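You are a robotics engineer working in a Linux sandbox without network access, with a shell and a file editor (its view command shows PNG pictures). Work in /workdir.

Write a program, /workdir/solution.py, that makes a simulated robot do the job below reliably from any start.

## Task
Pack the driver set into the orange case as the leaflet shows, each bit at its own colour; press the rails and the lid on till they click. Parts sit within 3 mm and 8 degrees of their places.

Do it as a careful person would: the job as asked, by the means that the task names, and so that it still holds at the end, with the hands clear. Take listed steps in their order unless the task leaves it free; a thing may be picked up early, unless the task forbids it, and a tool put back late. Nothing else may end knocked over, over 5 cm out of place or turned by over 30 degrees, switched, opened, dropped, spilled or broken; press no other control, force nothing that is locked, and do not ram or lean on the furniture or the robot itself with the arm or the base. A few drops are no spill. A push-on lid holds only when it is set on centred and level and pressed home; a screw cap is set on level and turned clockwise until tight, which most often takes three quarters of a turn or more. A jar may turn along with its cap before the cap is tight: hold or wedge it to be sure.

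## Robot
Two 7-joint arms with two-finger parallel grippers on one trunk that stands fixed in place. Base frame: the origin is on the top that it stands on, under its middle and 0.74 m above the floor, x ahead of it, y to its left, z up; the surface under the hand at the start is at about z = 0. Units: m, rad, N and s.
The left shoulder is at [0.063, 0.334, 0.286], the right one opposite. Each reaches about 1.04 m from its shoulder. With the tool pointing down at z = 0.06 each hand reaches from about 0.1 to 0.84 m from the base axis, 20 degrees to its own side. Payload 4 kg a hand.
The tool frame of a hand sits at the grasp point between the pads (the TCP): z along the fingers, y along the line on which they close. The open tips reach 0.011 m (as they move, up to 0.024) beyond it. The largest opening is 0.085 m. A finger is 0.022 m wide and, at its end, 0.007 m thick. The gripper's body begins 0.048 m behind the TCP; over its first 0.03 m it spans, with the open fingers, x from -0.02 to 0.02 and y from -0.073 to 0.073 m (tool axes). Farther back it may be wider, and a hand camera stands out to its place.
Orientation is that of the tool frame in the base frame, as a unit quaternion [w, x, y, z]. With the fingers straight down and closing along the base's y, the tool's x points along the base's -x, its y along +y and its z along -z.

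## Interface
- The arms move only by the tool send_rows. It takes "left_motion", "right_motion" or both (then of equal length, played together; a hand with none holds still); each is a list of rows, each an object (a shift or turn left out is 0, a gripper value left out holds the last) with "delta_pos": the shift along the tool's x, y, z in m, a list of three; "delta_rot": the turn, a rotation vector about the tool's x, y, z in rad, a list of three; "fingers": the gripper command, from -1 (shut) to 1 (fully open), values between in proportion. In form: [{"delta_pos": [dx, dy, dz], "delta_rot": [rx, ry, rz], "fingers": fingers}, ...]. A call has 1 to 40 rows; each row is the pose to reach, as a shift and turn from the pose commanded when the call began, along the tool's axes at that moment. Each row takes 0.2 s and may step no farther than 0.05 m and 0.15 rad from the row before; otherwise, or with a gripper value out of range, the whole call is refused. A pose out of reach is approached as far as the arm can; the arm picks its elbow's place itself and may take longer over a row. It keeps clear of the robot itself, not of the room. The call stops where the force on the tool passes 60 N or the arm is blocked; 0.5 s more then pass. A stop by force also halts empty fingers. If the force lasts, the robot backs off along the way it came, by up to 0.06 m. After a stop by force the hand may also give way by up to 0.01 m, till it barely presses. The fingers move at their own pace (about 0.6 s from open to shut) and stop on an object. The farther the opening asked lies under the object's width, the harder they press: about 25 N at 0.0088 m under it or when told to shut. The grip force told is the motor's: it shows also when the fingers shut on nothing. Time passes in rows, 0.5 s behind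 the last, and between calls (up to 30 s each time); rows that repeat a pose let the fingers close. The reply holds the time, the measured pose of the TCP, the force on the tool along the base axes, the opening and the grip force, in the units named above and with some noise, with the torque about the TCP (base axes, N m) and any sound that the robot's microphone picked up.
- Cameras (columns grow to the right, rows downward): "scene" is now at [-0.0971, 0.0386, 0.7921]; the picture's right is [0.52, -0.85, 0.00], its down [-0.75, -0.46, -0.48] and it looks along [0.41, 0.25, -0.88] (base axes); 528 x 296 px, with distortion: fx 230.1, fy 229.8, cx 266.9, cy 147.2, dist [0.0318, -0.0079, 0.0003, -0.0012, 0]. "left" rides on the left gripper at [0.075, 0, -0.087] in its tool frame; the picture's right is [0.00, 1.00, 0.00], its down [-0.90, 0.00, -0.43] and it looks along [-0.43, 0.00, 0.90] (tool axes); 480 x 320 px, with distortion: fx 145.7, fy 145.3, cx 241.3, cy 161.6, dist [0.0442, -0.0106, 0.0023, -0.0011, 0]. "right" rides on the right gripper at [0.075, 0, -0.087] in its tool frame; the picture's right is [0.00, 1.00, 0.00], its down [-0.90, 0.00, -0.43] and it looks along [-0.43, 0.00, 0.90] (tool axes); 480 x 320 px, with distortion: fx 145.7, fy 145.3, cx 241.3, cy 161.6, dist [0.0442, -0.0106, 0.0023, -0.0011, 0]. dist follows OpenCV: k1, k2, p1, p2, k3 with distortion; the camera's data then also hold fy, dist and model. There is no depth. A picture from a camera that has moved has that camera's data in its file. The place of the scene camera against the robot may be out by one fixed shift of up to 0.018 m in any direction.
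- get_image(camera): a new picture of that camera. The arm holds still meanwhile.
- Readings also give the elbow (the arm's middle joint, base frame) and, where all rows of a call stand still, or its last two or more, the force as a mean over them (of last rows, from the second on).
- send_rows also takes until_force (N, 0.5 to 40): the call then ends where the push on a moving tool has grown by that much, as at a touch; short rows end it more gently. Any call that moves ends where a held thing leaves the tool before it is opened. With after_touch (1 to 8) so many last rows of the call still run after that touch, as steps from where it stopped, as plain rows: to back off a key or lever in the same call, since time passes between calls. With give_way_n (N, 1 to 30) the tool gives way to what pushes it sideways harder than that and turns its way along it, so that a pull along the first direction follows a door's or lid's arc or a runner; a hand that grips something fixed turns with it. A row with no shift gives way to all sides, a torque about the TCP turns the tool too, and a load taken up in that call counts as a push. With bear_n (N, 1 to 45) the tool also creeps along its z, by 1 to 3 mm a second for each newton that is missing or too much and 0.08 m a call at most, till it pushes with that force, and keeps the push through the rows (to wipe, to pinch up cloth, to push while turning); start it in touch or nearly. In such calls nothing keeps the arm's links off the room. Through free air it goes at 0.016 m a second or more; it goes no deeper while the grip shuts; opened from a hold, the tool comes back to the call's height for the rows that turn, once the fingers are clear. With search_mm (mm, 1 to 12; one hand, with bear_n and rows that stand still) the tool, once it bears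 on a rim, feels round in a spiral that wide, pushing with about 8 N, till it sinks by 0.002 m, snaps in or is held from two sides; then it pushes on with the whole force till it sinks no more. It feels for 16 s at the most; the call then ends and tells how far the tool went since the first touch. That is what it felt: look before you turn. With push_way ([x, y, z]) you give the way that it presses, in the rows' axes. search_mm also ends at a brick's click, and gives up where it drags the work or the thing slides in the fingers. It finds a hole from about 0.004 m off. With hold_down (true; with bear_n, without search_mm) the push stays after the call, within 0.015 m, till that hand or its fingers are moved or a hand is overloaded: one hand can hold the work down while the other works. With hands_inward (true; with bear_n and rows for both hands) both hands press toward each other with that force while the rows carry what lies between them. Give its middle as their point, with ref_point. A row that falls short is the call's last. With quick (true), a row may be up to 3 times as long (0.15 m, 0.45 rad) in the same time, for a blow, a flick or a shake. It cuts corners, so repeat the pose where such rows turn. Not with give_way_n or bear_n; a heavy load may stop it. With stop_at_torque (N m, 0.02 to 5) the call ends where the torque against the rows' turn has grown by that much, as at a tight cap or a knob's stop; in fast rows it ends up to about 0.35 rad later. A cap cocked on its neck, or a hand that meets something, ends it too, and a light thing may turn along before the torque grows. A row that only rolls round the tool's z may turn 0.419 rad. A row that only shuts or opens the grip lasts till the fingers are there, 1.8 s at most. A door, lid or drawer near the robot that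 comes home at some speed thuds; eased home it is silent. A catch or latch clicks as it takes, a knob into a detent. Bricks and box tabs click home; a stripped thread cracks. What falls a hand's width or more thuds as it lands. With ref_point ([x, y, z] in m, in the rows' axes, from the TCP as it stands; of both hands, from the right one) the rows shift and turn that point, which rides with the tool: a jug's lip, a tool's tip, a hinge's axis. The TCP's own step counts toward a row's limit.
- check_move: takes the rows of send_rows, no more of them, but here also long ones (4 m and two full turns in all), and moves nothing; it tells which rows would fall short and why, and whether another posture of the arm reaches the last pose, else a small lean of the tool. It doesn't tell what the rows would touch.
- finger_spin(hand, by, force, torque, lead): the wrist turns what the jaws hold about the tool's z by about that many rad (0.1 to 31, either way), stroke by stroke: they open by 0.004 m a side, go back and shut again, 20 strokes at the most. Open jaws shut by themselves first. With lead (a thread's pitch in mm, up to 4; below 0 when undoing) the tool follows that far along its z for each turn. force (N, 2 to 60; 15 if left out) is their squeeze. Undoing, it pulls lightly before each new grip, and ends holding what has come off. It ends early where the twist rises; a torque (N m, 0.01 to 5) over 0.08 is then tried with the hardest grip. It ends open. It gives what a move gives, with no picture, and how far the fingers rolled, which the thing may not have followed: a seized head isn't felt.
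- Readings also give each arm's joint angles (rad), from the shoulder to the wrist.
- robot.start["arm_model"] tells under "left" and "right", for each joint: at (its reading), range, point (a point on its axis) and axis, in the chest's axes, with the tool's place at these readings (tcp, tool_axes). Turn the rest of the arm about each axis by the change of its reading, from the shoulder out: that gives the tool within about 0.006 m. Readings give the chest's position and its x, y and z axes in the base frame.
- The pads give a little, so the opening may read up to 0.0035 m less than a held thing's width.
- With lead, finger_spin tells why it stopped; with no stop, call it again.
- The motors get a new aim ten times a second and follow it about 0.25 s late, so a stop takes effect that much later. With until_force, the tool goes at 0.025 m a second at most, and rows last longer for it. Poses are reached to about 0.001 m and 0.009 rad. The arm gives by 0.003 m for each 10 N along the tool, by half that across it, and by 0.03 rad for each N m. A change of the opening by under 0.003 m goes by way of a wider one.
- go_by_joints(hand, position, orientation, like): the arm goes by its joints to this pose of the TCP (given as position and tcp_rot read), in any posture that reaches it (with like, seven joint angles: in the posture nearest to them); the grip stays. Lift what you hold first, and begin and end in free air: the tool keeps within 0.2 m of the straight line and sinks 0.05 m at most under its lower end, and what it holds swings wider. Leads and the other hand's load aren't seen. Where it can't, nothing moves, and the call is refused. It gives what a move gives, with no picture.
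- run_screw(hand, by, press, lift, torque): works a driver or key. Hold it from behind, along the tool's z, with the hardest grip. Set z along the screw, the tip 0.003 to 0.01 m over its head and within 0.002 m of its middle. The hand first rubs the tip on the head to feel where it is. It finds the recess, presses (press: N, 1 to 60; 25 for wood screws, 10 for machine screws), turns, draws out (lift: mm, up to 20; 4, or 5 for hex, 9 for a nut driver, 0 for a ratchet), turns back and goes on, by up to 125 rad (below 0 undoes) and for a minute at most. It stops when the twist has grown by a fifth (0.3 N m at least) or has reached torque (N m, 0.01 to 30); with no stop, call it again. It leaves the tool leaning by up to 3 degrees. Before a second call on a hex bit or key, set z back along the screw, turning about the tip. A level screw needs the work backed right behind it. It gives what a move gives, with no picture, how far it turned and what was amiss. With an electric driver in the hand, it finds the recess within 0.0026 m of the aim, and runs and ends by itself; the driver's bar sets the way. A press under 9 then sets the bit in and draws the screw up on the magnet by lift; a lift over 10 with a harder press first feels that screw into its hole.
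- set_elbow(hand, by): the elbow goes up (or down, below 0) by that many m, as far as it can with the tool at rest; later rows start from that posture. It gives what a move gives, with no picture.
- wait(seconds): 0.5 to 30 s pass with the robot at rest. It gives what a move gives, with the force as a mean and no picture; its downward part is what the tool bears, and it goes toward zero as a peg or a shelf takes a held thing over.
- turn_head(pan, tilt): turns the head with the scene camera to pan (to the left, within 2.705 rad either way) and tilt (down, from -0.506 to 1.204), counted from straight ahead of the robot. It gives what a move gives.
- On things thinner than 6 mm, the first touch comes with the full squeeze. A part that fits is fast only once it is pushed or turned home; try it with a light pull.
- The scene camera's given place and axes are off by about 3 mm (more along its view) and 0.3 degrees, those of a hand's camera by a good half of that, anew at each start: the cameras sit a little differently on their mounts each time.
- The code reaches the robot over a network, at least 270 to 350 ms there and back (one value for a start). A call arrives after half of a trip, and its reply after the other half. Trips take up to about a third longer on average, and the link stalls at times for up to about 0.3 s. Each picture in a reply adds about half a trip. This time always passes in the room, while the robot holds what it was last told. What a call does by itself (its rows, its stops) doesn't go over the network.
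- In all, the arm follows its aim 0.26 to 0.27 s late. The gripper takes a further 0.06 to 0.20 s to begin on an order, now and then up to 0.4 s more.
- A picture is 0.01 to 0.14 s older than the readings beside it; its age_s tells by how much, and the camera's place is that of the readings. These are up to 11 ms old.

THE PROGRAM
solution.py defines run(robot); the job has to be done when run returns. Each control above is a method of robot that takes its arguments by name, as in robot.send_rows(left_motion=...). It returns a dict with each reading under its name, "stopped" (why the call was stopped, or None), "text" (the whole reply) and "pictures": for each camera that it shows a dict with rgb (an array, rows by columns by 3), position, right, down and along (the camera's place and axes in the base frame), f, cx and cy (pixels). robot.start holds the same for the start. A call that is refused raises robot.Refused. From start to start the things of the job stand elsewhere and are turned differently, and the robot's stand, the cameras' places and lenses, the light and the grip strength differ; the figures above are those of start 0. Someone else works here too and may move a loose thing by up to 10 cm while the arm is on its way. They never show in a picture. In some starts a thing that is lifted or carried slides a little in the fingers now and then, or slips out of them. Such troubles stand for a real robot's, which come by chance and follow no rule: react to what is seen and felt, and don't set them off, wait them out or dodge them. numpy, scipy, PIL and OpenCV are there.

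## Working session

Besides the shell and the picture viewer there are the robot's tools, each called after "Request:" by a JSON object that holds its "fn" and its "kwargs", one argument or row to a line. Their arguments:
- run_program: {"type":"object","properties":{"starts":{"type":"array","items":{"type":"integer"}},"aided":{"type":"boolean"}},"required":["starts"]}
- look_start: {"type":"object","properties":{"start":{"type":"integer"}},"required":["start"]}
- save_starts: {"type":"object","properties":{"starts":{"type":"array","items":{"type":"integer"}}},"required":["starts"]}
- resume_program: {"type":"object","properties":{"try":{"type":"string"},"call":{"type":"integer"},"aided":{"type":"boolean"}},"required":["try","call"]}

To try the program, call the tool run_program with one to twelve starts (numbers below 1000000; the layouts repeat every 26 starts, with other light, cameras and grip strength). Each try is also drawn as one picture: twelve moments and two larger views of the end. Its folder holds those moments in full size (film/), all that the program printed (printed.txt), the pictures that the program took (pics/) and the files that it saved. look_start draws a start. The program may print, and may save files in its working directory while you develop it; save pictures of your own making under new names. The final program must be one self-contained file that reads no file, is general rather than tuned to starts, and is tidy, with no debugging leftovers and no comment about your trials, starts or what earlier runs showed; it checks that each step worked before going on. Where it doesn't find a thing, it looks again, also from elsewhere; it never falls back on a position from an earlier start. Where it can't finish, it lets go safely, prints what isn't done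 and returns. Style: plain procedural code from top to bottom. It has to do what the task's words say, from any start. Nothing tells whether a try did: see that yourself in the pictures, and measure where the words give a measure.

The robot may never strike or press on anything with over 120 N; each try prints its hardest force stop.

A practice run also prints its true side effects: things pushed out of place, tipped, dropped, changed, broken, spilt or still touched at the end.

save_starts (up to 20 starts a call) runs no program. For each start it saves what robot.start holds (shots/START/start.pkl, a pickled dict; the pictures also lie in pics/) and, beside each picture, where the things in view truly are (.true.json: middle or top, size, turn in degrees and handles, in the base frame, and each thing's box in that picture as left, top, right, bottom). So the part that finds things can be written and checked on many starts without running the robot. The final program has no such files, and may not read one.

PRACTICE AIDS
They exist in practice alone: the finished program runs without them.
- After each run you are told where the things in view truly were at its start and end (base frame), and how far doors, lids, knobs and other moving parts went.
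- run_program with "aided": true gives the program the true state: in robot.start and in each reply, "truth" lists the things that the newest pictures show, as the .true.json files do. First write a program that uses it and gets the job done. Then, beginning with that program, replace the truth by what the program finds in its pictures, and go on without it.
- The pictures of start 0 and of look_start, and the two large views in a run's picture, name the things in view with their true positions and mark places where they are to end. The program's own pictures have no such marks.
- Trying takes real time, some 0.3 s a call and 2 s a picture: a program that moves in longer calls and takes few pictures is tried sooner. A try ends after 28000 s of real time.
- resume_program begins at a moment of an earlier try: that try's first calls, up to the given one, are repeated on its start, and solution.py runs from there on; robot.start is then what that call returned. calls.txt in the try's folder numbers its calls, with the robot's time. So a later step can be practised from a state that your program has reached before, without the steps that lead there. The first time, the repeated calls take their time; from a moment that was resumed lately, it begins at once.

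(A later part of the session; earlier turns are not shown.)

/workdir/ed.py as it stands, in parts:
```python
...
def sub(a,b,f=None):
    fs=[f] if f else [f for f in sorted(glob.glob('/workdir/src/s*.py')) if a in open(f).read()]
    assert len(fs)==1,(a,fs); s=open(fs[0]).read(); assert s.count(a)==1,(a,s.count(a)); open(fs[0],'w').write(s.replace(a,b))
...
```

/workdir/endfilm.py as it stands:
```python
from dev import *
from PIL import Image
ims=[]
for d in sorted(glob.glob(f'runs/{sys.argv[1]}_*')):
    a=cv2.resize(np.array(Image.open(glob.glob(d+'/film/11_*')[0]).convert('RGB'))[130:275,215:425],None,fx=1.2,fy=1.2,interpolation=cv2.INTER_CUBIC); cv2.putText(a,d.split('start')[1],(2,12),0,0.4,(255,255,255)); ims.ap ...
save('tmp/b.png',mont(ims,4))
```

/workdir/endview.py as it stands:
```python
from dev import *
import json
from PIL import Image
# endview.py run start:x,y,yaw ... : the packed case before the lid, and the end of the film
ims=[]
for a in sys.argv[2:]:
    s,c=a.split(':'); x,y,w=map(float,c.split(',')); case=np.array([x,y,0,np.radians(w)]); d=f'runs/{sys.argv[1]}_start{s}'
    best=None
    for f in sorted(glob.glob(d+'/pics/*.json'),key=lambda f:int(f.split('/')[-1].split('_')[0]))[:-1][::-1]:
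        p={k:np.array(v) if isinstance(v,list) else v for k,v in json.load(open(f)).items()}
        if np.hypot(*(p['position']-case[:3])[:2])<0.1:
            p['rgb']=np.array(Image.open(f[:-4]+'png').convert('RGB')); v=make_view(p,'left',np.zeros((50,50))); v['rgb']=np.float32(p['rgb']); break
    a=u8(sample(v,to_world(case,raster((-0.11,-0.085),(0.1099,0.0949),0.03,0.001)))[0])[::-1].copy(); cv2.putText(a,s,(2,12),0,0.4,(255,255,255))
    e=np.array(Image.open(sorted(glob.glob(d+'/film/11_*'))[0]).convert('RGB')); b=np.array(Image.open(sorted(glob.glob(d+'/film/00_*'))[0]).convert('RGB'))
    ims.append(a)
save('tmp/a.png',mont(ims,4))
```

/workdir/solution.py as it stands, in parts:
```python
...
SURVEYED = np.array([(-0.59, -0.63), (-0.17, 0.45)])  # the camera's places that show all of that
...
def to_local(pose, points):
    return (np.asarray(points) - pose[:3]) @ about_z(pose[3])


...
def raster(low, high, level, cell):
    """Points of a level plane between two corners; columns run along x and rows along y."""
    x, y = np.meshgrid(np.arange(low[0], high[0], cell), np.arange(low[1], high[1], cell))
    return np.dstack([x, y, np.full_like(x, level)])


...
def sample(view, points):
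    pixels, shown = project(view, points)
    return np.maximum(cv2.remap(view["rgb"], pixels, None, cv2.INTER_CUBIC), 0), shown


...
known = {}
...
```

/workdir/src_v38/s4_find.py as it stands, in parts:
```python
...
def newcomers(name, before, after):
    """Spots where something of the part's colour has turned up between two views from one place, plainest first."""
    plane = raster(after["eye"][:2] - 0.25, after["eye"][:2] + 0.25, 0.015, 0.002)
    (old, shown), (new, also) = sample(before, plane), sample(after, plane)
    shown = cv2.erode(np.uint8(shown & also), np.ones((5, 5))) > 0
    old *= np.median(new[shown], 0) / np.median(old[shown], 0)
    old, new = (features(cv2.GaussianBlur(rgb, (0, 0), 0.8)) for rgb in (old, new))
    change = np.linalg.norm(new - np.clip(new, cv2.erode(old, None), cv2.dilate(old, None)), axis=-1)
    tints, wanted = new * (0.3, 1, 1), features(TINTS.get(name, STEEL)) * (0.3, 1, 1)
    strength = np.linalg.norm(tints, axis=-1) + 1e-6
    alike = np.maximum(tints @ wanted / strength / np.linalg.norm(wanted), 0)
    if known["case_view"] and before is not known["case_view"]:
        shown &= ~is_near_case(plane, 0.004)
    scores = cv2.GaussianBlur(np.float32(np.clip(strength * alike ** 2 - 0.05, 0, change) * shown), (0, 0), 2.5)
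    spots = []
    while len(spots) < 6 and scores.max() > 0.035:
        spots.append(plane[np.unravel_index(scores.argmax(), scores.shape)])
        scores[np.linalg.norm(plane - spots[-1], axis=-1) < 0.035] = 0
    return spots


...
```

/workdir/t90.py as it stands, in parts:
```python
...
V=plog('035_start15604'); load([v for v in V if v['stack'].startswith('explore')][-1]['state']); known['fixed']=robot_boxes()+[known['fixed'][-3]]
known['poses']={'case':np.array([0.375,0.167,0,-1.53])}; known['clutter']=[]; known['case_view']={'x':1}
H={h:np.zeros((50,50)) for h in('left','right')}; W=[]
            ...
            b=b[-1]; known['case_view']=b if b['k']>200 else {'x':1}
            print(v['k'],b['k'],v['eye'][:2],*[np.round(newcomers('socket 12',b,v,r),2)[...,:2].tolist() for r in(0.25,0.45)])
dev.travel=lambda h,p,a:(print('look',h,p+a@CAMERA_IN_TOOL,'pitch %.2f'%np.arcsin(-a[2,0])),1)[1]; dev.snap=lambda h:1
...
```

```bash
cd /workdir && export OMP_NUM_THREADS=1 && cp src_v38/s4_find.py src/ && python - <<'E'
from ed import *
sub('''    plane = raster(after["eye"][:2] - 0.25, after["eye"][:2] + 0.25, 0.015, 0.002)
    (old, shown), (new, also) = sample(before, plane), sample(after, plane)
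    shown = cv2.erode(np.uint8(shown & also), np.ones((5, 5))) > 0
''','''    plane = raster(after["eye"][:2] - 0.45, after["eye"][:2] + 0.45, 0.015, 0.002)
    (old, shown), (new, also) = sample(before, plane), sample(after, plane)
    within = to_local(known["bench"], plane)[..., :2]
    mapped = (abs(within - np.clip(within, *SURVEYED)) < 0.25).all(-1)
    shown = cv2.erode(np.uint8(shown & also & mapped), np.ones((5, 5))) > 0
''')
E
sed -i "s/newcomers('socket 12',b,v,r)/newcomers('socket 12',b,v)/; s/for r in(0.25,0.45)/for r in(0,)/; s/known\['clutter'\]=\[\];/known['clutter']=[]; known['bench']=np.array([0.735,0.167,0,0]);/; /^for q in/d" t90.py; python t90.py | grep -v '\] \[\]$'; rm -rf src_v40; cp -r src src_v40; cat src/s*.py > solution.py; python lint.py; diff <(cat src_v38/s*.py) solution.py
```

```text
280 263 [0.38 0.15] [[-0.03, 0.28]]
290 41 [0.15 0.1 ] [[0.45, 0.16], [0.18, 0.04], [0.17, 0.18]]
298 50 [0.25 0.26] [[-0.04, 0.28]]
308 46 [0.37 0.28] [[-0.04, 0.28]]
311 33 [ 0.58 -0.09] [[0.29, 0.22], [0.29, 0.18]]
316 61 [0.35 0.46] [[0.41, 0.32], [0.42, 0.48], [0.33, 0.5], [0.42, 0.51]]
386 25 [ 0.27 -0.3 ] [[0.39, -0.52]]
432 71 [0.13 0.63] [[0.23, 0.68], [-0.03, 0.28], [0.26, 0.66]]
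449 17 [ 0.38 -0.46] [[0.37, -0.52]]
unused ['run'] twice []
2049
1381c1381
<     plane = raster(after["eye"][:2] - 0.25, after["eye"][:2] + 0.25, 0.015, 0.002)
---
>     plane = raster(after["eye"][:2] - 0.45, after["eye"][:2] + 0.45, 0.015, 0.002)
1383c1383,1385
<     shown = cv2.erode(np.uint8(shown & also), np.ones((5, 5))) > 0
---
>     within = to_local(known["bench"], plane)[..., :2]
>     mapped = (abs(within - np.clip(within, *SURVEYED)) < 0.25).all(-1)
>     shown = cv2.erode(np.uint8(shown & also & mapped), np.ones((5, 5))) > 0
```

Request:
{"fn": "run_program", "kwargs": {
  "starts": [78006,390000,442004,494007,546009,598011,650013,702015,754017,806019,858021,910024]
}}

```text
start 78006: the program ran to its end; ended at 1594 s after 618 calls; force stops 0; side effects: none; picture: runs/040_start78006/film.png
truly, at the start (base frame, m): orange driver case middle [0.375, 0.167, 0.01], turned -88.0 degrees; red collar bit middle [0.425, -0.148, 0.033], turned -89.0 degrees; orange collar bit middle [0.424, -0.07, 0.033], turned -89.0 degrees; yellow collar bit middle [0.427, -0.2, 0.033], turned -89.0 degrees; green collar bit middle [0.422, -0.018, 0.033], turned -89.0 degrees; blue collar bit middle [0.424, -0.096, 0.033], turned -89.0 degrees; purple collar bit middle [0.426, -0.174, 0.033], turned -89.0 degrees; white collar bit middle [0.423, -0.044, 0.033], turned -89.0 degrees; pink collar bit middle [0.425, -0.122, 0.033], turned -89.0 degrees; eight millimetre socket middle [0.348, -0.194, 0.014], turned -144.0 degrees; ten millimetre socket middle [0.287, -0.108, 0.014], turned 144.0 degrees; twelve millimetre socket middle [0.112, 0.039, 0.014], turned 25.0 degrees; fourteen millimetre socket middle [0.267, -0.012, 0.014], turned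 1.0 degrees; seventeen millimetre socket middle [0.422, 0.032, 0.014], turned -116.0 degrees; extension bar middle [0.284, -0.155, 0.027], turned -59.0 degrees; ratchet middle [0.089, -0.152, 0.012], turned -168.0 degrees
truly, at the end (base frame, m): orange driver case middle [0.375, 0.167, 0.01], turned -88.0 degrees; red collar bit middle [0.426, 0.245, 0.045], turned -88.0 degrees; orange collar bit middle [0.427, 0.225, 0.045], turned -88.0 degrees; yellow collar bit middle [0.427, 0.205, 0.045], turned -88.0 degrees; green collar bit middle [0.428, 0.185, 0.045], turned -88.0 degrees; blue collar bit middle [0.429, 0.165, 0.045], turned -88.0 degrees; purple collar bit middle [0.43, 0.132, 0.045], turned -88.0 degrees; white collar bit middle [0.43, 0.112, 0.045], turned -89.0 degrees; pink collar bit middle [0.431, 0.093, 0.045], turned -88.0 degrees; twelve millimetre socket middle [0.391, 0.19, 0.024], turned 54.0 degrees; fourteen millimetre socket middle [0.391, 0.159, 0.024], turned 27.0 degrees; seventeen millimetre socket middle [0.393, 0.126, 0.024], turned -88.0 degrees; extension bar middle [0.394, 0.094, 0.037], turned 175.0 degrees; ratchet middle [0.356, 0.167, 0.026], turned -88.0 degrees; teal bit driver middle [0.323, 0.168, 0.025], turned -88.0 degrees; long bit rail middle [0.428, 0.205, 0.021], turned -88.0 degrees
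The long rail has slipped out of the fingers.
The extension has slipped out of the fingers.
The extension has slipped out of the fingers.
The set is packed and the lid is on.

start 390000: the program ran to its end; ended at 1214 s after 509 calls; force stops 0; side effects: none; picture: runs/040_start390000/film.png
truly, at the start (base frame, m): orange driver case middle [0.382, 0.263, 0.01], turned 84.0 degrees; red collar bit middle [0.449, -0.075, 0.033], turned -84.0 degrees; orange collar bit middle [0.44, 0.003, 0.033], turned -84.0 degrees; yellow collar bit middle [0.455, -0.126, 0.033], turned -84.0 degrees; green collar bit middle [0.435, 0.055, 0.033], turned -84.0 degrees; blue collar bit middle [0.443, -0.023, 0.033], turned -84.0 degrees; purple collar bit middle [0.452, -0.1, 0.033], turned -84.0 degrees; white collar bit middle [0.438, 0.029, 0.033], turned -84.0 degrees; pink collar bit middle [0.446, -0.049, 0.033], turned -84.0 degrees; eight millimetre socket middle [0.256, 0.101, 0.014], turned 38.0 degrees; ten millimetre socket middle [0.263, 0.153, 0.014], turned -159.0 degrees; twelve millimetre socket middle [0.649, -0.03, 0.014], turned -174.0 degrees; fourteen millimetre socket middle [0.249, -0.194, 0.014], turned -104.0 degrees; seventeen millimetre socket middle [0.293, -0.102, 0.014], turned -145.0 degrees; extension bar middle [0.357, -0.028, 0.027], turned -70.0 degrees; ratchet middle [0.133, 0.009, 0.012], turned -56.0 degrees
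truly, at the end (base frame, m): orange driver case middle [0.382, 0.263, 0.01], turned 84.0 degrees; red collar bit middle [0.321, 0.193, 0.045], turned -95.0 degrees; orange collar bit middle [0.322, 0.212, 0.045], turned -95.0 degrees; yellow collar bit middle [0.325, 0.232, 0.045], turned -95.0 degrees; green collar bit middle [0.326, 0.252, 0.045], turned -95.0 degrees; blue collar bit middle [0.329, 0.271, 0.045], turned -96.0 degrees; purple collar bit middle [0.332, 0.304, 0.045], turned -110.0 degrees; white collar bit middle [0.333, 0.324, 0.045], turned -50.0 degrees; pink collar bit middle [0.336, 0.344, 0.045], turned -50.0 degrees; eight millimetre socket middle [0.358, 0.189, 0.024], turned 49.0 degrees; ten millimetre socket middle [0.361, 0.215, 0.024], turned -150.0 degrees; twelve millimetre socket middle [0.364, 0.242, 0.024], turned -146.0 degrees; fourteen millimetre socket middle [0.367, 0.272, 0.024], turned -50.0 degrees; seventeen millimetre socket middle [0.37, 0.305, 0.024], turned -95.0 degrees; ratchet middle [0.401, 0.26, 0.026], turned 85.0 degrees; teal bit driver middle [0.433, 0.255, 0.025], turned 84.0 degrees
The long rail has slipped out of the fingers.
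The socket 8 has slipped out of the fingers.
The purple has slipped out of the fingers.
The set is packed and the lid is on.

start 442004: the program ran to its end; ended at 1224 s after 504 calls; force stops 0; side effects: none; picture: runs/040_start442004/film.png
truly, at the start (base frame, m): orange driver case middle [0.306, -0.002, 0.01], turned -85.0 degrees; red collar bit middle [0.402, -0.276, 0.033], turned -96.0 degrees; orange collar bit middle [0.41, -0.199, 0.033], turned -96.0 degrees; yellow collar bit middle [0.397, -0.328, 0.033], turned -96.0 degrees; green collar bit middle [0.415, -0.147, 0.033], turned -96.0 degrees; blue collar bit middle [0.407, -0.224, 0.033], turned -96.0 degrees; purple collar bit middle [0.399, -0.302, 0.033], turned -96.0 degrees; white collar bit middle [0.413, -0.173, 0.033], turned -96.0 degrees; pink collar bit middle [0.405, -0.25, 0.033], turned -96.0 degrees; eight millimetre socket middle [0.489, -0.287, 0.014], turned -141.0 degrees; ten millimetre socket middle [0.286, -0.165, 0.014], turned -111.0 degrees; twelve millimetre socket middle [0.437, 0.017, 0.014], turned -46.0 degrees; fourteen millimetre socket middle [0.186, -0.237, 0.014], turned -175.0 degrees; seventeen millimetre socket middle [0.386, -0.448, 0.014], turned 31.0 degrees; extension bar middle [0.234, -0.239, 0.027], turned -100.0 degrees; ratchet middle [0.122, 0.107, 0.012], turned 7.0 degrees
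truly, at the end (base frame, m): orange driver case middle [0.306, -0.002, 0.01], turned -85.0 degrees; orange collar bit middle [0.355, 0.059, 0.045], turned -85.0 degrees; yellow collar bit middle [0.356, 0.039, 0.045], turned -85.0 degrees; blue collar bit middle [0.36, -0.002, 0.045], turned -85.0 degrees; purple collar bit middle [0.363, -0.033, 0.045], turned -40.0 degrees; white collar bit middle [0.365, -0.053, 0.045], turned -71.0 degrees; pink collar bit middle [0.366, -0.073, 0.045], turned -40.0 degrees; seventeen millimetre socket middle [0.326, -0.041, 0.024], turned 95.0 degrees; extension bar middle [0.329, -0.074, 0.037], turned -65.0 degrees; ratchet middle [0.287, -0.004, 0.026], turned -84.0 degrees; teal bit driver middle [0.254, -0.005, 0.025], turned -85.0 degrees; long bit rail middle [0.357, 0.039, 0.021], turned -85.0 degrees; short bit rail middle [0.365, -0.053, 0.021], turned -85.0 degrees; clear case lid middle [0.306, -0.002, 0.056], turned -85.0 degrees; burnt lamp module middle [0.24, -0.664, 0.012], turned -90.0 degrees; long torch body middle [0.32, -0.784, 0.066], turned -90.0 degrees
The set is packed and the lid is on.

start 494007: the program ran to its end; ended at 1059 s after 442 calls; force stops 0; side effects: none; picture: runs/040_start494007/film.png
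truly, at the start (base frame, m): orange driver case middle [0.364, 0.249, 0.01], turned -78.0 degrees; red collar bit middle [0.475, -0.034, 0.033], turned -90.0 degrees; orange collar bit middle [0.475, 0.044, 0.033], turned -90.0 degrees; yellow collar bit middle [0.475, -0.086, 0.033], turned -90.0 degrees; green collar bit middle [0.475, 0.096, 0.033], turned -90.0 degrees; blue collar bit middle [0.475, 0.018, 0.033], turned -90.0 degrees; purple collar bit middle [0.475, -0.06, 0.033], turned -90.0 degrees; white collar bit middle [0.475, 0.07, 0.033], turned -90.0 degrees; pink collar bit middle [0.475, -0.008, 0.033], turned -90.0 degrees; eight millimetre socket middle [0.245, 0.351, 0.014], turned -41.0 degrees; ten millimetre socket middle [0.62, -0.108, 0.014], turned -1.0 degrees; twelve millimetre socket middle [0.205, -0.051, 0.014], turned -46.0 degrees; fourteen millimetre socket middle [0.323, -0.124, 0.014], turned -45.0 degrees; seventeen millimetre socket middle [0.12, 0.09, 0.014], turned -169.0 degrees; extension bar middle [0.35, 0.019, 0.027], turned -108.0 degrees; ratchet middle [0.587, -0.009, 0.012], turned -112.0 degrees
truly, at the end (base frame, m): orange driver case middle [0.364, 0.249, 0.01], turned -77.0 degrees; red collar bit middle [0.4, 0.335, 0.045], turned -78.0 degrees; orange collar bit middle [0.404, 0.316, 0.045], turned -78.0 degrees; yellow collar bit middle [0.408, 0.297, 0.045], turned -78.0 degrees; green collar bit middle [0.413, 0.277, 0.045], turned -78.0 degrees; blue collar bit middle [0.418, 0.258, 0.045], turned -78.0 degrees; purple collar bit middle [0.424, 0.226, 0.045], turned -93.0 degrees; white collar bit middle [0.429, 0.207, 0.045], turned -93.0 degrees; pink collar bit middle [0.433, 0.188, 0.045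], turned -92.0 degrees; twelve millimetre socket middle [0.375, 0.274, 0.024], turned -117.0 degrees; fourteen millimetre socket middle [0.381, 0.245, 0.024], turned -70.0 degrees; seventeen millimetre socket middle [0.389, 0.213, 0.024], turned 147.0 degrees; extension bar middle [0.395, 0.18, 0.037], turned -126.0 degrees; ratchet middle [0.345, 0.245, 0.026], turned -77.0 degrees; teal bit driver middle [0.313, 0.24, 0.025], turned -77.0 degrees; long bit rail middle [0.409, 0.296, 0.021], turned -77.0 degrees
The set is packed and the lid is on.

start 546009: the program ran to its end; ended at 1335 s after 543 calls; force stops 0; side effects: none; picture: runs/040_start546009/film.png
truly, at the start (base frame, m): orange driver case middle [0.388, 0.369, 0.01], turned -91.0 degrees; orange collar bit middle [0.37, 0.097, 0.033], turned -93.0 degrees; yellow collar bit middle [0.362, -0.033, 0.033], turned -93.0 degrees; green collar bit middle [0.373, 0.149, 0.033], turned -93.0 degrees; blue collar bit middle [0.368, 0.071, 0.033], turned -93.0 degrees; purple collar bit middle [0.364, -0.007, 0.033], turned -93.0 degrees; white collar bit middle [0.372, 0.123, 0.033], turned -93.0 degrees; pink collar bit middle [0.367, 0.045, 0.033], turned -93.0 degrees; eight millimetre socket middle [0.352, 0.201, 0.014], turned -17.0 degrees; ten millimetre socket middle [0.493, -0.12, 0.014], turned 137.0 degrees; twelve millimetre socket middle [0.257, 0.065, 0.014], turned -127.0 degrees; fourteen millimetre socket middle [0.452, -0.019, 0.014], turned 24.0 degrees; seventeen millimetre socket middle [0.15, 0.321, 0.014], turned -138.0 degrees; extension bar middle [0.293, 0.017, 0.027], turned -80.0 degrees; ratchet middle [0.071, 0.242, 0.012], turned -4.0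 degrees; teal bit driver middle [0.277, 0.218, 0.011], turned -89.0 degrees
truly, at the end (base frame, m): orange driver case middle [0.388, 0.368, 0.01], turned -91.0 degrees; red collar bit middle [0.443, 0.444, 0.045], turned -89.0 degrees; orange collar bit middle [0.443, 0.424, 0.045], turned -89.0 degrees; yellow collar bit middle [0.443, 0.404, 0.045], turned -89.0 degrees; green collar bit middle [0.443, 0.383, 0.045], turned -90.0 degrees; blue collar bit middle [0.442, 0.364, 0.045], turned -89.0 degrees; purple collar bit middle [0.442, 0.332, 0.045], turned -59.0 degrees; white collar bit middle [0.441, 0.311, 0.045], turned -57.0 degrees; pink collar bit middle [0.441, 0.292, 0.045], turned -59.0 degrees; twelve millimetre socket middle [0.405, 0.391, 0.024], turned -108.0 degrees; fourteen millimetre socket middle [0.404, 0.361, 0.024], turned 66.0 degrees; seventeen millimetre socket middle [0.403, 0.327, 0.024], turned -46.0 degrees; extension bar middle [0.403, 0.295, 0.037], turned -36.0 degrees; ratchet middle [0.369, 0.369, 0.026], turned -91.0 degrees; teal bit driver middle [0.337, 0.372, 0.025], turned -91.0 degrees; long bit rail middle [0.443, 0.403, 0.021], turned -91.0 degrees
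The set is packed and the lid is on.

start 598011: the program ran to its end; ended at 1095 s after 472 calls; force stops 0; side effects: none; picture: runs/040_start598011/film.png
truly, at the start (base frame, m): orange driver case middle [0.24, 0.149, 0.01], turned 97.0 degrees; red collar bit middle [0.484, -0.133, 0.033], turned -90.0 degrees; orange collar bit middle [0.483, -0.055, 0.033], turned -90.0 degrees; yellow collar bit middle [0.484, -0.185, 0.033], turned -90.0 degrees; green collar bit middle [0.483, -0.003, 0.033], turned -90.0 degrees; blue collar bit middle [0.483, -0.081, 0.033], turned -90.0 degrees; purple collar bit middle [0.484, -0.159, 0.033], turned -90.0 degrees; white collar bit middle [0.483, -0.029, 0.033], turned -90.0 degrees; pink collar bit middle [0.483, -0.107, 0.033], turned -90.0 degrees; eight millimetre socket middle [0.286, -0.061, 0.014], turned 47.0 degrees; ten millimetre socket middle [0.295, -0.277, 0.014], turned -119.0 degrees; twelve millimetre socket middle [0.277, -0.174, 0.014], turned 55.0 degrees; fourteen millimetre socket middle [0.347, 0.01, 0.014], turned -141.0 degrees; seventeen millimetre socket middle [0.593, -0.118, 0.014], turned 49.0 degrees; extension bar middle [0.414, -0.118, 0.027], turned -64.0 degrees; ratchet middle [0.39, -0.274, 0.012], turned -108.0 degrees
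truly, at the end (base frame, m): orange driver case middle [0.24, 0.149, 0.01], turned 97.0 degrees; red collar bit middle [0.196, 0.067, 0.045], turned -83.0 degrees; orange collar bit middle [0.193, 0.087, 0.045], turned -84.0 degrees; yellow collar bit middle [0.191, 0.107, 0.045], turned -84.0 degrees; green collar bit middle [0.189, 0.127, 0.045], turned -84.0 degrees; blue collar bit middle [0.186, 0.146, 0.045], turned -84.0 degrees; purple collar bit middle [0.183, 0.178, 0.045], turned -84.0 degrees; white collar bit middle [0.18, 0.198, 0.045], turned -84.0 degrees; pink collar bit middle [0.177, 0.218, 0.045], turned -84.0 degrees; eight millimetre socket middle [0.234, 0.071, 0.024], turned 65.0 degrees; ten millimetre socket middle [0.231, 0.098, 0.024], turned -38.0 degrees; twelve millimetre socket middle [0.227, 0.125, 0.024], turned 35.0 degrees; fourteen millimetre socket middle [0.223, 0.155, 0.024], turned -111.0 degrees; seventeen millimetre socket middle [0.219, 0.188, 0.024], turned 36.0 degrees; ratchet middle [0.259, 0.151, 0.026], turned 97.0 degrees; teal bit driver middle [0.292, 0.152, 0.025], turned 97.0 degrees
The set is packed and the lid is on.

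start 650013: the program ran to its end; ended at 1102 s after 477 calls; force stops 0; side effects: none; picture: runs/040_start650013/film.png
truly, at the start (base frame, m): orange driver case middle [0.365, 0.145, 0.01], turned -89.0 degrees; red collar bit middle [0.506, -0.155, 0.033], turned -79.0 degrees; orange collar bit middle [0.491, -0.079, 0.033], turned -79.0 degrees; yellow collar bit middle [0.515, -0.206, 0.033], turned -79.0 degrees; green collar bit middle [0.481, -0.027, 0.033], turned -79.0 degrees; blue collar bit middle [0.496, -0.104, 0.033], turned -79.0 degrees; purple collar bit middle [0.511, -0.181, 0.033], turned -79.0 degrees; white collar bit middle [0.486, -0.053, 0.033], turned -79.0 degrees; pink collar bit middle [0.501, -0.13, 0.033], turned -79.0 degrees; eight millimetre socket middle [0.303, -0.306, 0.014], turned 52.0 degrees; ten millimetre socket middle [0.355, -0.074, 0.014], turned 88.0 degrees; twelve millimetre socket middle [0.44, -0.309, 0.014], turned -46.0 degrees; fourteen millimetre socket middle [0.271, -0.175, 0.014], turned -78.0 degrees; seventeen millimetre socket middle [0.145, -0.015, 0.014], turned 144.0 degrees; extension bar middle [0.307, -0.222, 0.027], turned -118.0 degrees; ratchet middle [0.412, -0.086, 0.012], turned -105.0 degrees
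truly, at the end (base frame, m): orange driver case middle [0.365, 0.145, 0.01], turned -89.0 degrees; red collar bit middle [0.417, 0.222, 0.045], turned -88.0 degrees; orange collar bit middle [0.418, 0.202, 0.045], turned -88.0 degrees; yellow collar bit middle [0.418, 0.182, 0.045], turned -88.0 degrees; green collar bit middle [0.418, 0.162, 0.045], turned -88.0 degrees; blue collar bit middle [0.419, 0.142, 0.045], turned -88.0 degrees; purple collar bit middle [0.419, 0.11, 0.045], turned -103.0 degrees; white collar bit middle [0.42, 0.09, 0.045], turned -73.0 degrees; pink collar bit middle [0.42, 0.07, 0.045], turned -73.0 degrees; twelve millimetre socket middle [0.381, 0.167, 0.024], turned 46.0 degrees; fourteen millimetre socket middle [0.381, 0.137, 0.024], turned -82.0 degrees; seventeen millimetre socket middle [0.382, 0.104, 0.024], turned 118.0 degrees; extension bar middle [0.383, 0.071, 0.037], turned -56.0 degrees; ratchet middle [0.346, 0.145, 0.026], turned -88.0 degrees; teal bit driver middle [0.313, 0.146, 0.025], turned -89.0 degrees; long bit rail middle [0.418, 0.182, 0.021], turned -89.0 degrees
The set is packed and the lid is on.

start 702015: the program ran to its end; ended at 1069 s after 437 calls; force stops 0; side effects: none; picture: runs/040_start702015/film.png
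truly, at the start (base frame, m): orange driver case middle [0.319, 0.232, 0.01], turned -82.0 degrees; red collar bit middle [0.388, -0.109, 0.033], turned -87.0 degrees; orange collar bit middle [0.384, -0.031, 0.033], turned -87.0 degrees; yellow collar bit middle [0.391, -0.161, 0.033], turned -87.0 degrees; green collar bit middle [0.382, 0.021, 0.033], turned -87.0 degrees; blue collar bit middle [0.386, -0.057, 0.033], turned -87.0 degrees; purple collar bit middle [0.39, -0.135, 0.033], turned -87.0 degrees; white collar bit middle [0.383, -0.005, 0.033], turned -87.0 degrees; pink collar bit middle [0.387, -0.083, 0.033], turned -87.0 degrees; eight millimetre socket middle [0.23, -0.087, 0.014], turned 13.0 degrees; ten millimetre socket middle [0.183, -0.017, 0.014], turned -38.0 degrees; twelve millimetre socket middle [0.554, -0.113, 0.014], turned -31.0 degrees; fourteen millimetre socket middle [0.371, -0.237, 0.014], turned -79.0 degrees; seventeen millimetre socket middle [0.1, 0.186, 0.014], turned 88.0 degrees; ratchet middle [0.324, -0.03, 0.012], turned -89.0 degrees; teal bit driver middle [0.241, 0.033, 0.011], turned -82.0 degrees
truly, at the end (base frame, m): orange driver case middle [0.319, 0.232, 0.01], turned -81.0 degrees; red collar bit middle [0.361, 0.315, 0.045], turned -82.0 degrees; orange collar bit middle [0.363, 0.296, 0.045], turned -82.0 degrees; yellow collar bit middle [0.367, 0.276, 0.045], turned -82.0 degrees; green collar bit middle [0.37, 0.256, 0.045], turned -82.0 degrees; blue collar bit middle [0.372, 0.237, 0.045], turned -82.0 degrees; purple collar bit middle [0.377, 0.205, 0.045], turned -36.0 degrees; white collar bit middle [0.38, 0.184, 0.045], turned -97.0 degrees; pink collar bit middle [0.383, 0.166, 0.045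], turned -51.0 degrees; eight millimetre socket middle [0.324, 0.309, 0.024], turned -14.0 degrees; ten millimetre socket middle [0.327, 0.283, 0.024], turned -94.0 degrees; twelve millimetre socket middle [0.331, 0.256, 0.024], turned 40.0 degrees; fourteen millimetre socket middle [0.336, 0.226, 0.024], turned -79.0 degrees; seventeen millimetre socket middle [0.341, 0.194, 0.024], turned 9.0 degrees; ratchet middle [0.299, 0.229, 0.026], turned -81.0 degrees; teal bit driver middle [0.268, 0.226, 0.025], turned -82.0 degrees
The set is packed and the lid is on.

start 754017: the program ran to its end; ended at 1141 s after 483 calls; force stops 0; side effects: none; picture: runs/040_start754017/film.png
truly, at the start (base frame, m): orange driver case middle [0.348, 0.143, 0.01], turned -84.0 degrees; red collar bit middle [0.451, -0.15, 0.033], turned -87.0 degrees; orange collar bit middle [0.447, -0.072, 0.033], turned -87.0 degrees; yellow collar bit middle [0.453, -0.202, 0.033], turned -87.0 degrees; green collar bit middle [0.445, -0.02, 0.033], turned -87.0 degrees; blue collar bit middle [0.448, -0.098, 0.033], turned -87.0 degrees; purple collar bit middle [0.452, -0.176, 0.033], turned -87.0 degrees; white collar bit middle [0.446, -0.046, 0.033], turned -87.0 degrees; pink collar bit middle [0.45, -0.124, 0.033], turned -87.0 degrees; eight millimetre socket middle [0.611, -0.225, 0.014], turned 27.0 degrees; ten millimetre socket middle [0.238, 0.055, 0.014], turned 74.0 degrees; twelve millimetre socket middle [0.295, -0.301, 0.014], turned 64.0 degrees; fourteen millimetre socket middle [0.135, -0.079, 0.014], turned 108.0 degrees; seventeen millimetre socket middle [0.494, 0.052, 0.014], turned 110.0 degrees; extension bar middle [0.236, -0.12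, 0.027], turned -70.0 degrees; ratchet middle [0.166, 0.177, 0.012], turned 107.0 degrees
truly, at the end (base frame, m): orange driver case middle [0.348, 0.143, 0.01], turned -84.0 degrees; red collar bit middle [0.394, 0.223, 0.045], turned -85.0 degrees; orange collar bit middle [0.396, 0.204, 0.045], turned -86.0 degrees; yellow collar bit middle [0.398, 0.184, 0.045], turned -85.0 degrees; green collar bit middle [0.4, 0.164, 0.045], turned -84.0 degrees; blue collar bit middle [0.402, 0.144, 0.045], turned -110.0 degrees; purple collar bit middle [0.404, 0.112, 0.045], turned -85.0 degrees; white collar bit middle [0.407, 0.092, 0.045], turned -85.0 degrees; pink collar bit middle [0.409, 0.073, 0.045], turned -85.0 degrees; twelve millimetre socket middle [0.362, 0.166, 0.024], turned 156.0 degrees; fourteen millimetre socket middle [0.364, 0.136, 0.024], turned -176.0 degrees; seventeen millimetre socket middle [0.367, 0.103, 0.024], turned 131.0 degrees; extension bar middle [0.371, 0.071, 0.037], turned -34.0 degrees; ratchet middle [0.329, 0.141, 0.026], turned -84.0 degrees; teal bit driver middle [0.296, 0.14, 0.025], turned -85.0 degrees; long bit rail middle [0.398, 0.184, 0.021], turned -85.0 degrees
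The set is packed and the lid is on.

start 806019: the program ran to its end; ended at 1162 s after 489 calls; force stops 0; side effects: none; picture: runs/040_start806019/film.png
truly, at the start (base frame, m): orange driver case middle [0.365, 0.15, 0.01], turned -90.0 degrees; red collar bit middle [0.459, -0.169, 0.033], turned -82.0 degrees; orange collar bit middle [0.448, -0.092, 0.033], turned -82.0 degrees; yellow collar bit middle [0.467, -0.221, 0.033], turned -82.0 degrees; green collar bit middle [0.441, -0.04, 0.033], turned -82.0 degrees; blue collar bit middle [0.452, -0.118, 0.033], turned -82.0 degrees; purple collar bit middle [0.463, -0.195, 0.033], turned -82.0 degrees; white collar bit middle [0.445, -0.066, 0.033], turned -82.0 degrees; pink collar bit middle [0.456, -0.143, 0.033], turned -82.0 degrees; eight millimetre socket middle [0.405, 0.023, 0.014], turned -52.0 degrees; ten millimetre socket middle [0.568, -0.211, 0.014], turned -130.0 degrees; twelve millimetre socket middle [0.486, 0.217, 0.014], turned 52.0 degrees; fourteen millimetre socket middle [0.26, 0.048, 0.014], turned -17.0 degrees; seventeen millimetre socket middle [0.17, 0.185, 0.014], turned 171.0 degrees; extension bar middle [0.392, -0.188, 0.027], turned -113.0 degrees; ratchet middle [0.295, -0.073, 0.012], turned -88.0 degrees
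truly, at the end (base frame, m): orange driver case middle [0.365, 0.15, 0.01], turned -90.0 degrees; red collar bit middle [0.419, 0.226, 0.045], turned -89.0 degrees; orange collar bit middle [0.418, 0.207, 0.045], turned -89.0 degrees; yellow collar bit middle [0.418, 0.187, 0.045], turned -89.0 degrees; green collar bit middle [0.418, 0.167, 0.045], turned -90.0 degrees; blue collar bit middle [0.418, 0.146, 0.045], turned -89.0 degrees; purple collar bit middle [0.418, 0.114, 0.045], turned -44.0 degrees; white collar bit middle [0.418, 0.094, 0.045], turned -89.0 degrees; pink collar bit middle [0.419, 0.074, 0.045], turned -89.0 degrees; twelve millimetre socket middle [0.38, 0.173, 0.024], turned 77.0 degrees; fourteen millimetre socket middle [0.381, 0.142, 0.024], turned -109.0 degrees; seventeen millimetre socket middle [0.381, 0.11, 0.024], turned 137.0 degrees; extension bar middle [0.381, 0.076, 0.037], turned -83.0 degrees; ratchet middle [0.345, 0.15, 0.026], turned -90.0 degrees; teal bit driver middle [0.313, 0.152, 0.025], turned -89.0 degrees; long bit rail middle [0.419, 0.186, 0.021], turned -90.0 degrees
The white has to be packed again.
The set is packed and the lid is on.

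start 858021: the program ran to its end; ended at 1376 s after 547 calls; force stops 0; side effects: none; picture: runs/040_start858021/film.png
truly, at the start (base frame, m): orange driver case middle [0.675, 0.631, 0.01], turned 146.0 degrees; red collar bit middle [0.595, 0.276, 0.033], turned -135.0 degrees; orange collar bit middle [0.65, 0.332, 0.033], turned -135.0 degrees; yellow collar bit middle [0.558, 0.24, 0.033], turned -135.0 degrees; blue collar bit middle [0.631, 0.313, 0.033], turned -135.0 degrees; purple collar bit middle [0.576, 0.258, 0.033], turned -135.0 degrees; white collar bit middle [0.668, 0.35, 0.033], turned -135.0 degrees; pink collar bit middle [0.613, 0.295, 0.033], turned -135.0 degrees; eight millimetre socket middle [0.476, 0.367, 0.014], turned -128.0 degrees; ten millimetre socket middle [0.343, 0.286, 0.014], turned -12.0 degrees; twelve millimetre socket middle [0.394, 0.388, 0.014], turned -97.0 degrees; fourteen millimetre socket middle [0.434, 0.329, 0.014], turned 162.0 degrees; seventeen millimetre socket middle [0.837, 0.498, 0.014], turned 3.0 degrees; extension bar middle [0.425, 0.433, 0.027], turned -158.0 degrees; ratchet middle [0.595, 0.465, 0.012], turned 84.0 degrees; teal bit driver middle [0.526, 0.585, 0.011], turned 121.0 degrees
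truly, at the end (base frame, m): orange driver case middle [0.675, 0.631, 0.01], turned 146.0 degrees; red collar bit middle [0.707, 0.544, 0.045], turned -10.0 degrees; orange collar bit middle [0.691, 0.556, 0.045], turned -34.0 degrees; yellow collar bit middle [0.674, 0.567, 0.045], turned -34.0 degrees; green collar bit middle [0.658, 0.578, 0.045], turned -34.0 degrees; blue collar bit middle [0.641, 0.589, 0.045], turned -33.0 degrees; purple collar bit middle [0.615, 0.606, 0.045], turned -78.0 degrees; white collar bit middle [0.598, 0.618, 0.045], turned -108.0 degrees; pink collar bit middle [0.582, 0.63, 0.045], turned -78.0 degrees; eight millimetre socket middle [0.728, 0.575, 0.024], turned -133.0 degrees; ten millimetre socket middle [0.707, 0.59, 0.024], turned 1.0 degrees; twelve millimetre socket middle [0.683, 0.606, 0.024], turned -60.0 degrees; fourteen millimetre socket middle [0.659, 0.623, 0.024], turned 161.0 degrees; seventeen millimetre socket middle [0.632, 0.641, 0.024], turned -34.0 degrees; extension bar middle [0.604, 0.66, 0.037], turned -88.0 degrees; ratchet middle [0.686, 0.647, 0.026], turned 146.0 degrees
The short rail has slipped out of the fingers.
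The set is packed and the lid is on.

start 910024: the program ran to its end; ended at 1122 s after 473 calls; force stops 0; side effects: none; picture: runs/040_start910024/film.png
truly, at the start (base frame, m): orange driver case middle [0.348, 0.279, 0.01], turned -90.0 degrees; red collar bit middle [0.417, -0.046, 0.033], turned -99.0 degrees; orange collar bit middle [0.429, 0.032, 0.033], turned -99.0 degrees; yellow collar bit middle [0.409, -0.097, 0.033], turned -99.0 degrees; green collar bit middle [0.437, 0.083, 0.033], turned -99.0 degrees; blue collar bit middle [0.425, 0.006, 0.033], turned -99.0 degrees; purple collar bit middle [0.413, -0.071, 0.033], turned -99.0 degrees; white collar bit middle [0.433, 0.057, 0.033], turned -99.0 degrees; pink collar bit middle [0.421, -0.02, 0.033], turned -99.0 degrees; eight millimetre socket middle [0.265, -0.156, 0.014], turned -88.0 degrees; ten millimetre socket middle [0.358, 0.05, 0.014], turned -135.0 degrees; twelve millimetre socket middle [0.261, 0.051, 0.014], turned 102.0 degrees; fourteen millimetre socket middle [0.386, -0.171, 0.014], turned -145.0 degrees; seventeen millimetre socket middle [0.456, 0.137, 0.014], turned -137.0 degrees; extension bar middle [0.264, 0.008, 0.027], turned -110.0 degrees; ratchet middle [0.201, 0.31, 0.012], turned 68.0 degrees
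truly, at the end (base frame, m): orange driver case middle [0.348, 0.279, 0.01], turned -90.0 degrees; red collar bit middle [0.401, 0.356, 0.045], turned -90.0 degrees; orange collar bit middle [0.402, 0.335, 0.045], turned -90.0 degrees; yellow collar bit middle [0.402, 0.316, 0.045], turned -90.0 degrees; green collar bit middle [0.402, 0.296, 0.045], turned -90.0 degrees; blue collar bit middle [0.402, 0.276, 0.045], turned -89.0 degrees; purple collar bit middle [0.402, 0.244, 0.045], turned -58.0 degrees; white collar bit middle [0.402, 0.224, 0.045], turned -60.0 degrees; pink collar bit middle [0.403, 0.204, 0.045], turned -59.0 degrees; eight millimetre socket middle [0.364, 0.356, 0.024], turned 1.0 degrees; ten millimetre socket middle [0.363, 0.33, 0.024], turned -89.0 degrees; twelve millimetre socket middle [0.364, 0.301, 0.024], turned 132.0 degrees; fourteen millimetre socket middle [0.364, 0.272, 0.024], turned -112.0 degrees; ratchet middle [0.329, 0.28, 0.026], turned -89.0 degrees; teal bit driver middle [0.296, 0.281, 0.025], turned -90.0 degrees; long bit rail middle [0.402, 0.316, 0.021], turned -90.0 degrees
The long rail has slipped out of the fingers.
The set is packed and the lid is on.
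```

```bash
cd /workdir && export OMP_NUM_THREADS=1 && sed -i "s/\[130:275,215:425\]/[(np.s_[50:195,150:360] if '858021' in d else np.s_[135:280,250:460] if '442004' in d else np.s_[130:275,215:425])]/" endfilm.py; python endfilm.py 040; python endview.py 040 78006:0.375,0.167,-88 390000:0.382,0.263,84 442004:0.306,-0.002,-85 494007:0.364,0.249,-77 546009:0.388,0.368,-91 598011:0.24,0.149,97 650013:0.365,0.145,-89 702015:0.319,0.232,-81 754017:0.348,0.143,-84 806019:0.365,0.15,-90 858021:0.675,0.631,146 910024:0.348,0.279,-90; cmp solution.py runs/040_start910024/solution.py && echo same; grep -nE 'open\(|pickle|truth|imwrite|\.save|print\(' solution.py
```

```text
same
1670:        print(f"The {name} has slipped out of the fingers.")
1830:    print(f"The {name} has to be packed again.")
2048:    print("Not done: " + ", ".join(left) + "." if left else "The set is packed and the lid is on.")
```

View /workdir/tmp/a.png

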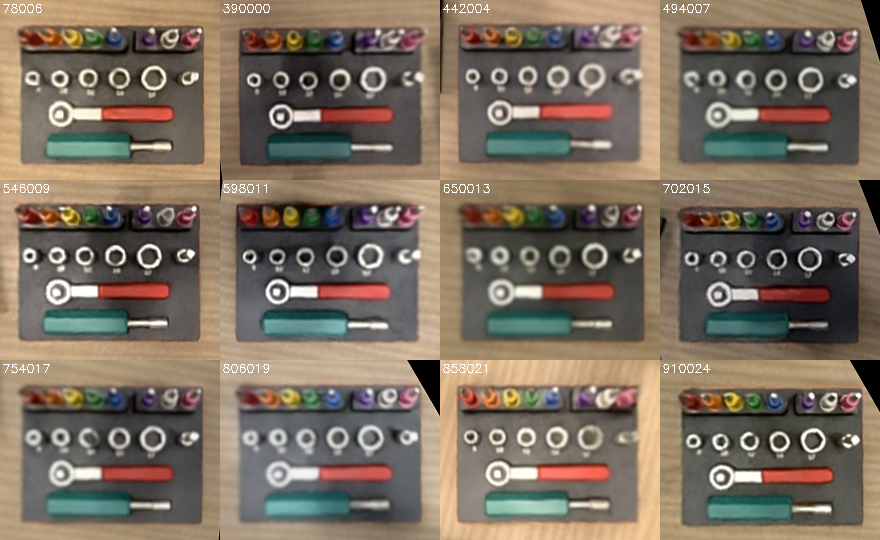

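View /workdir/tmp/b.png

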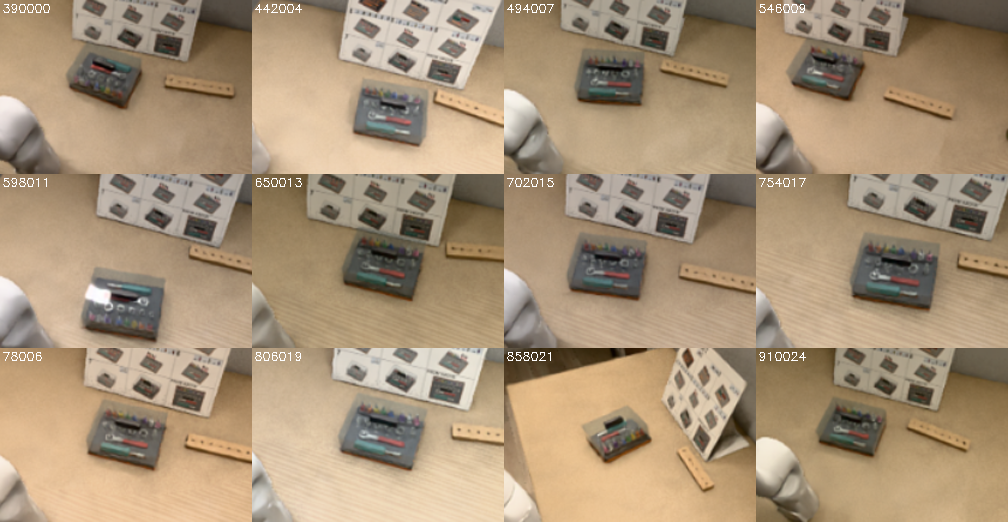

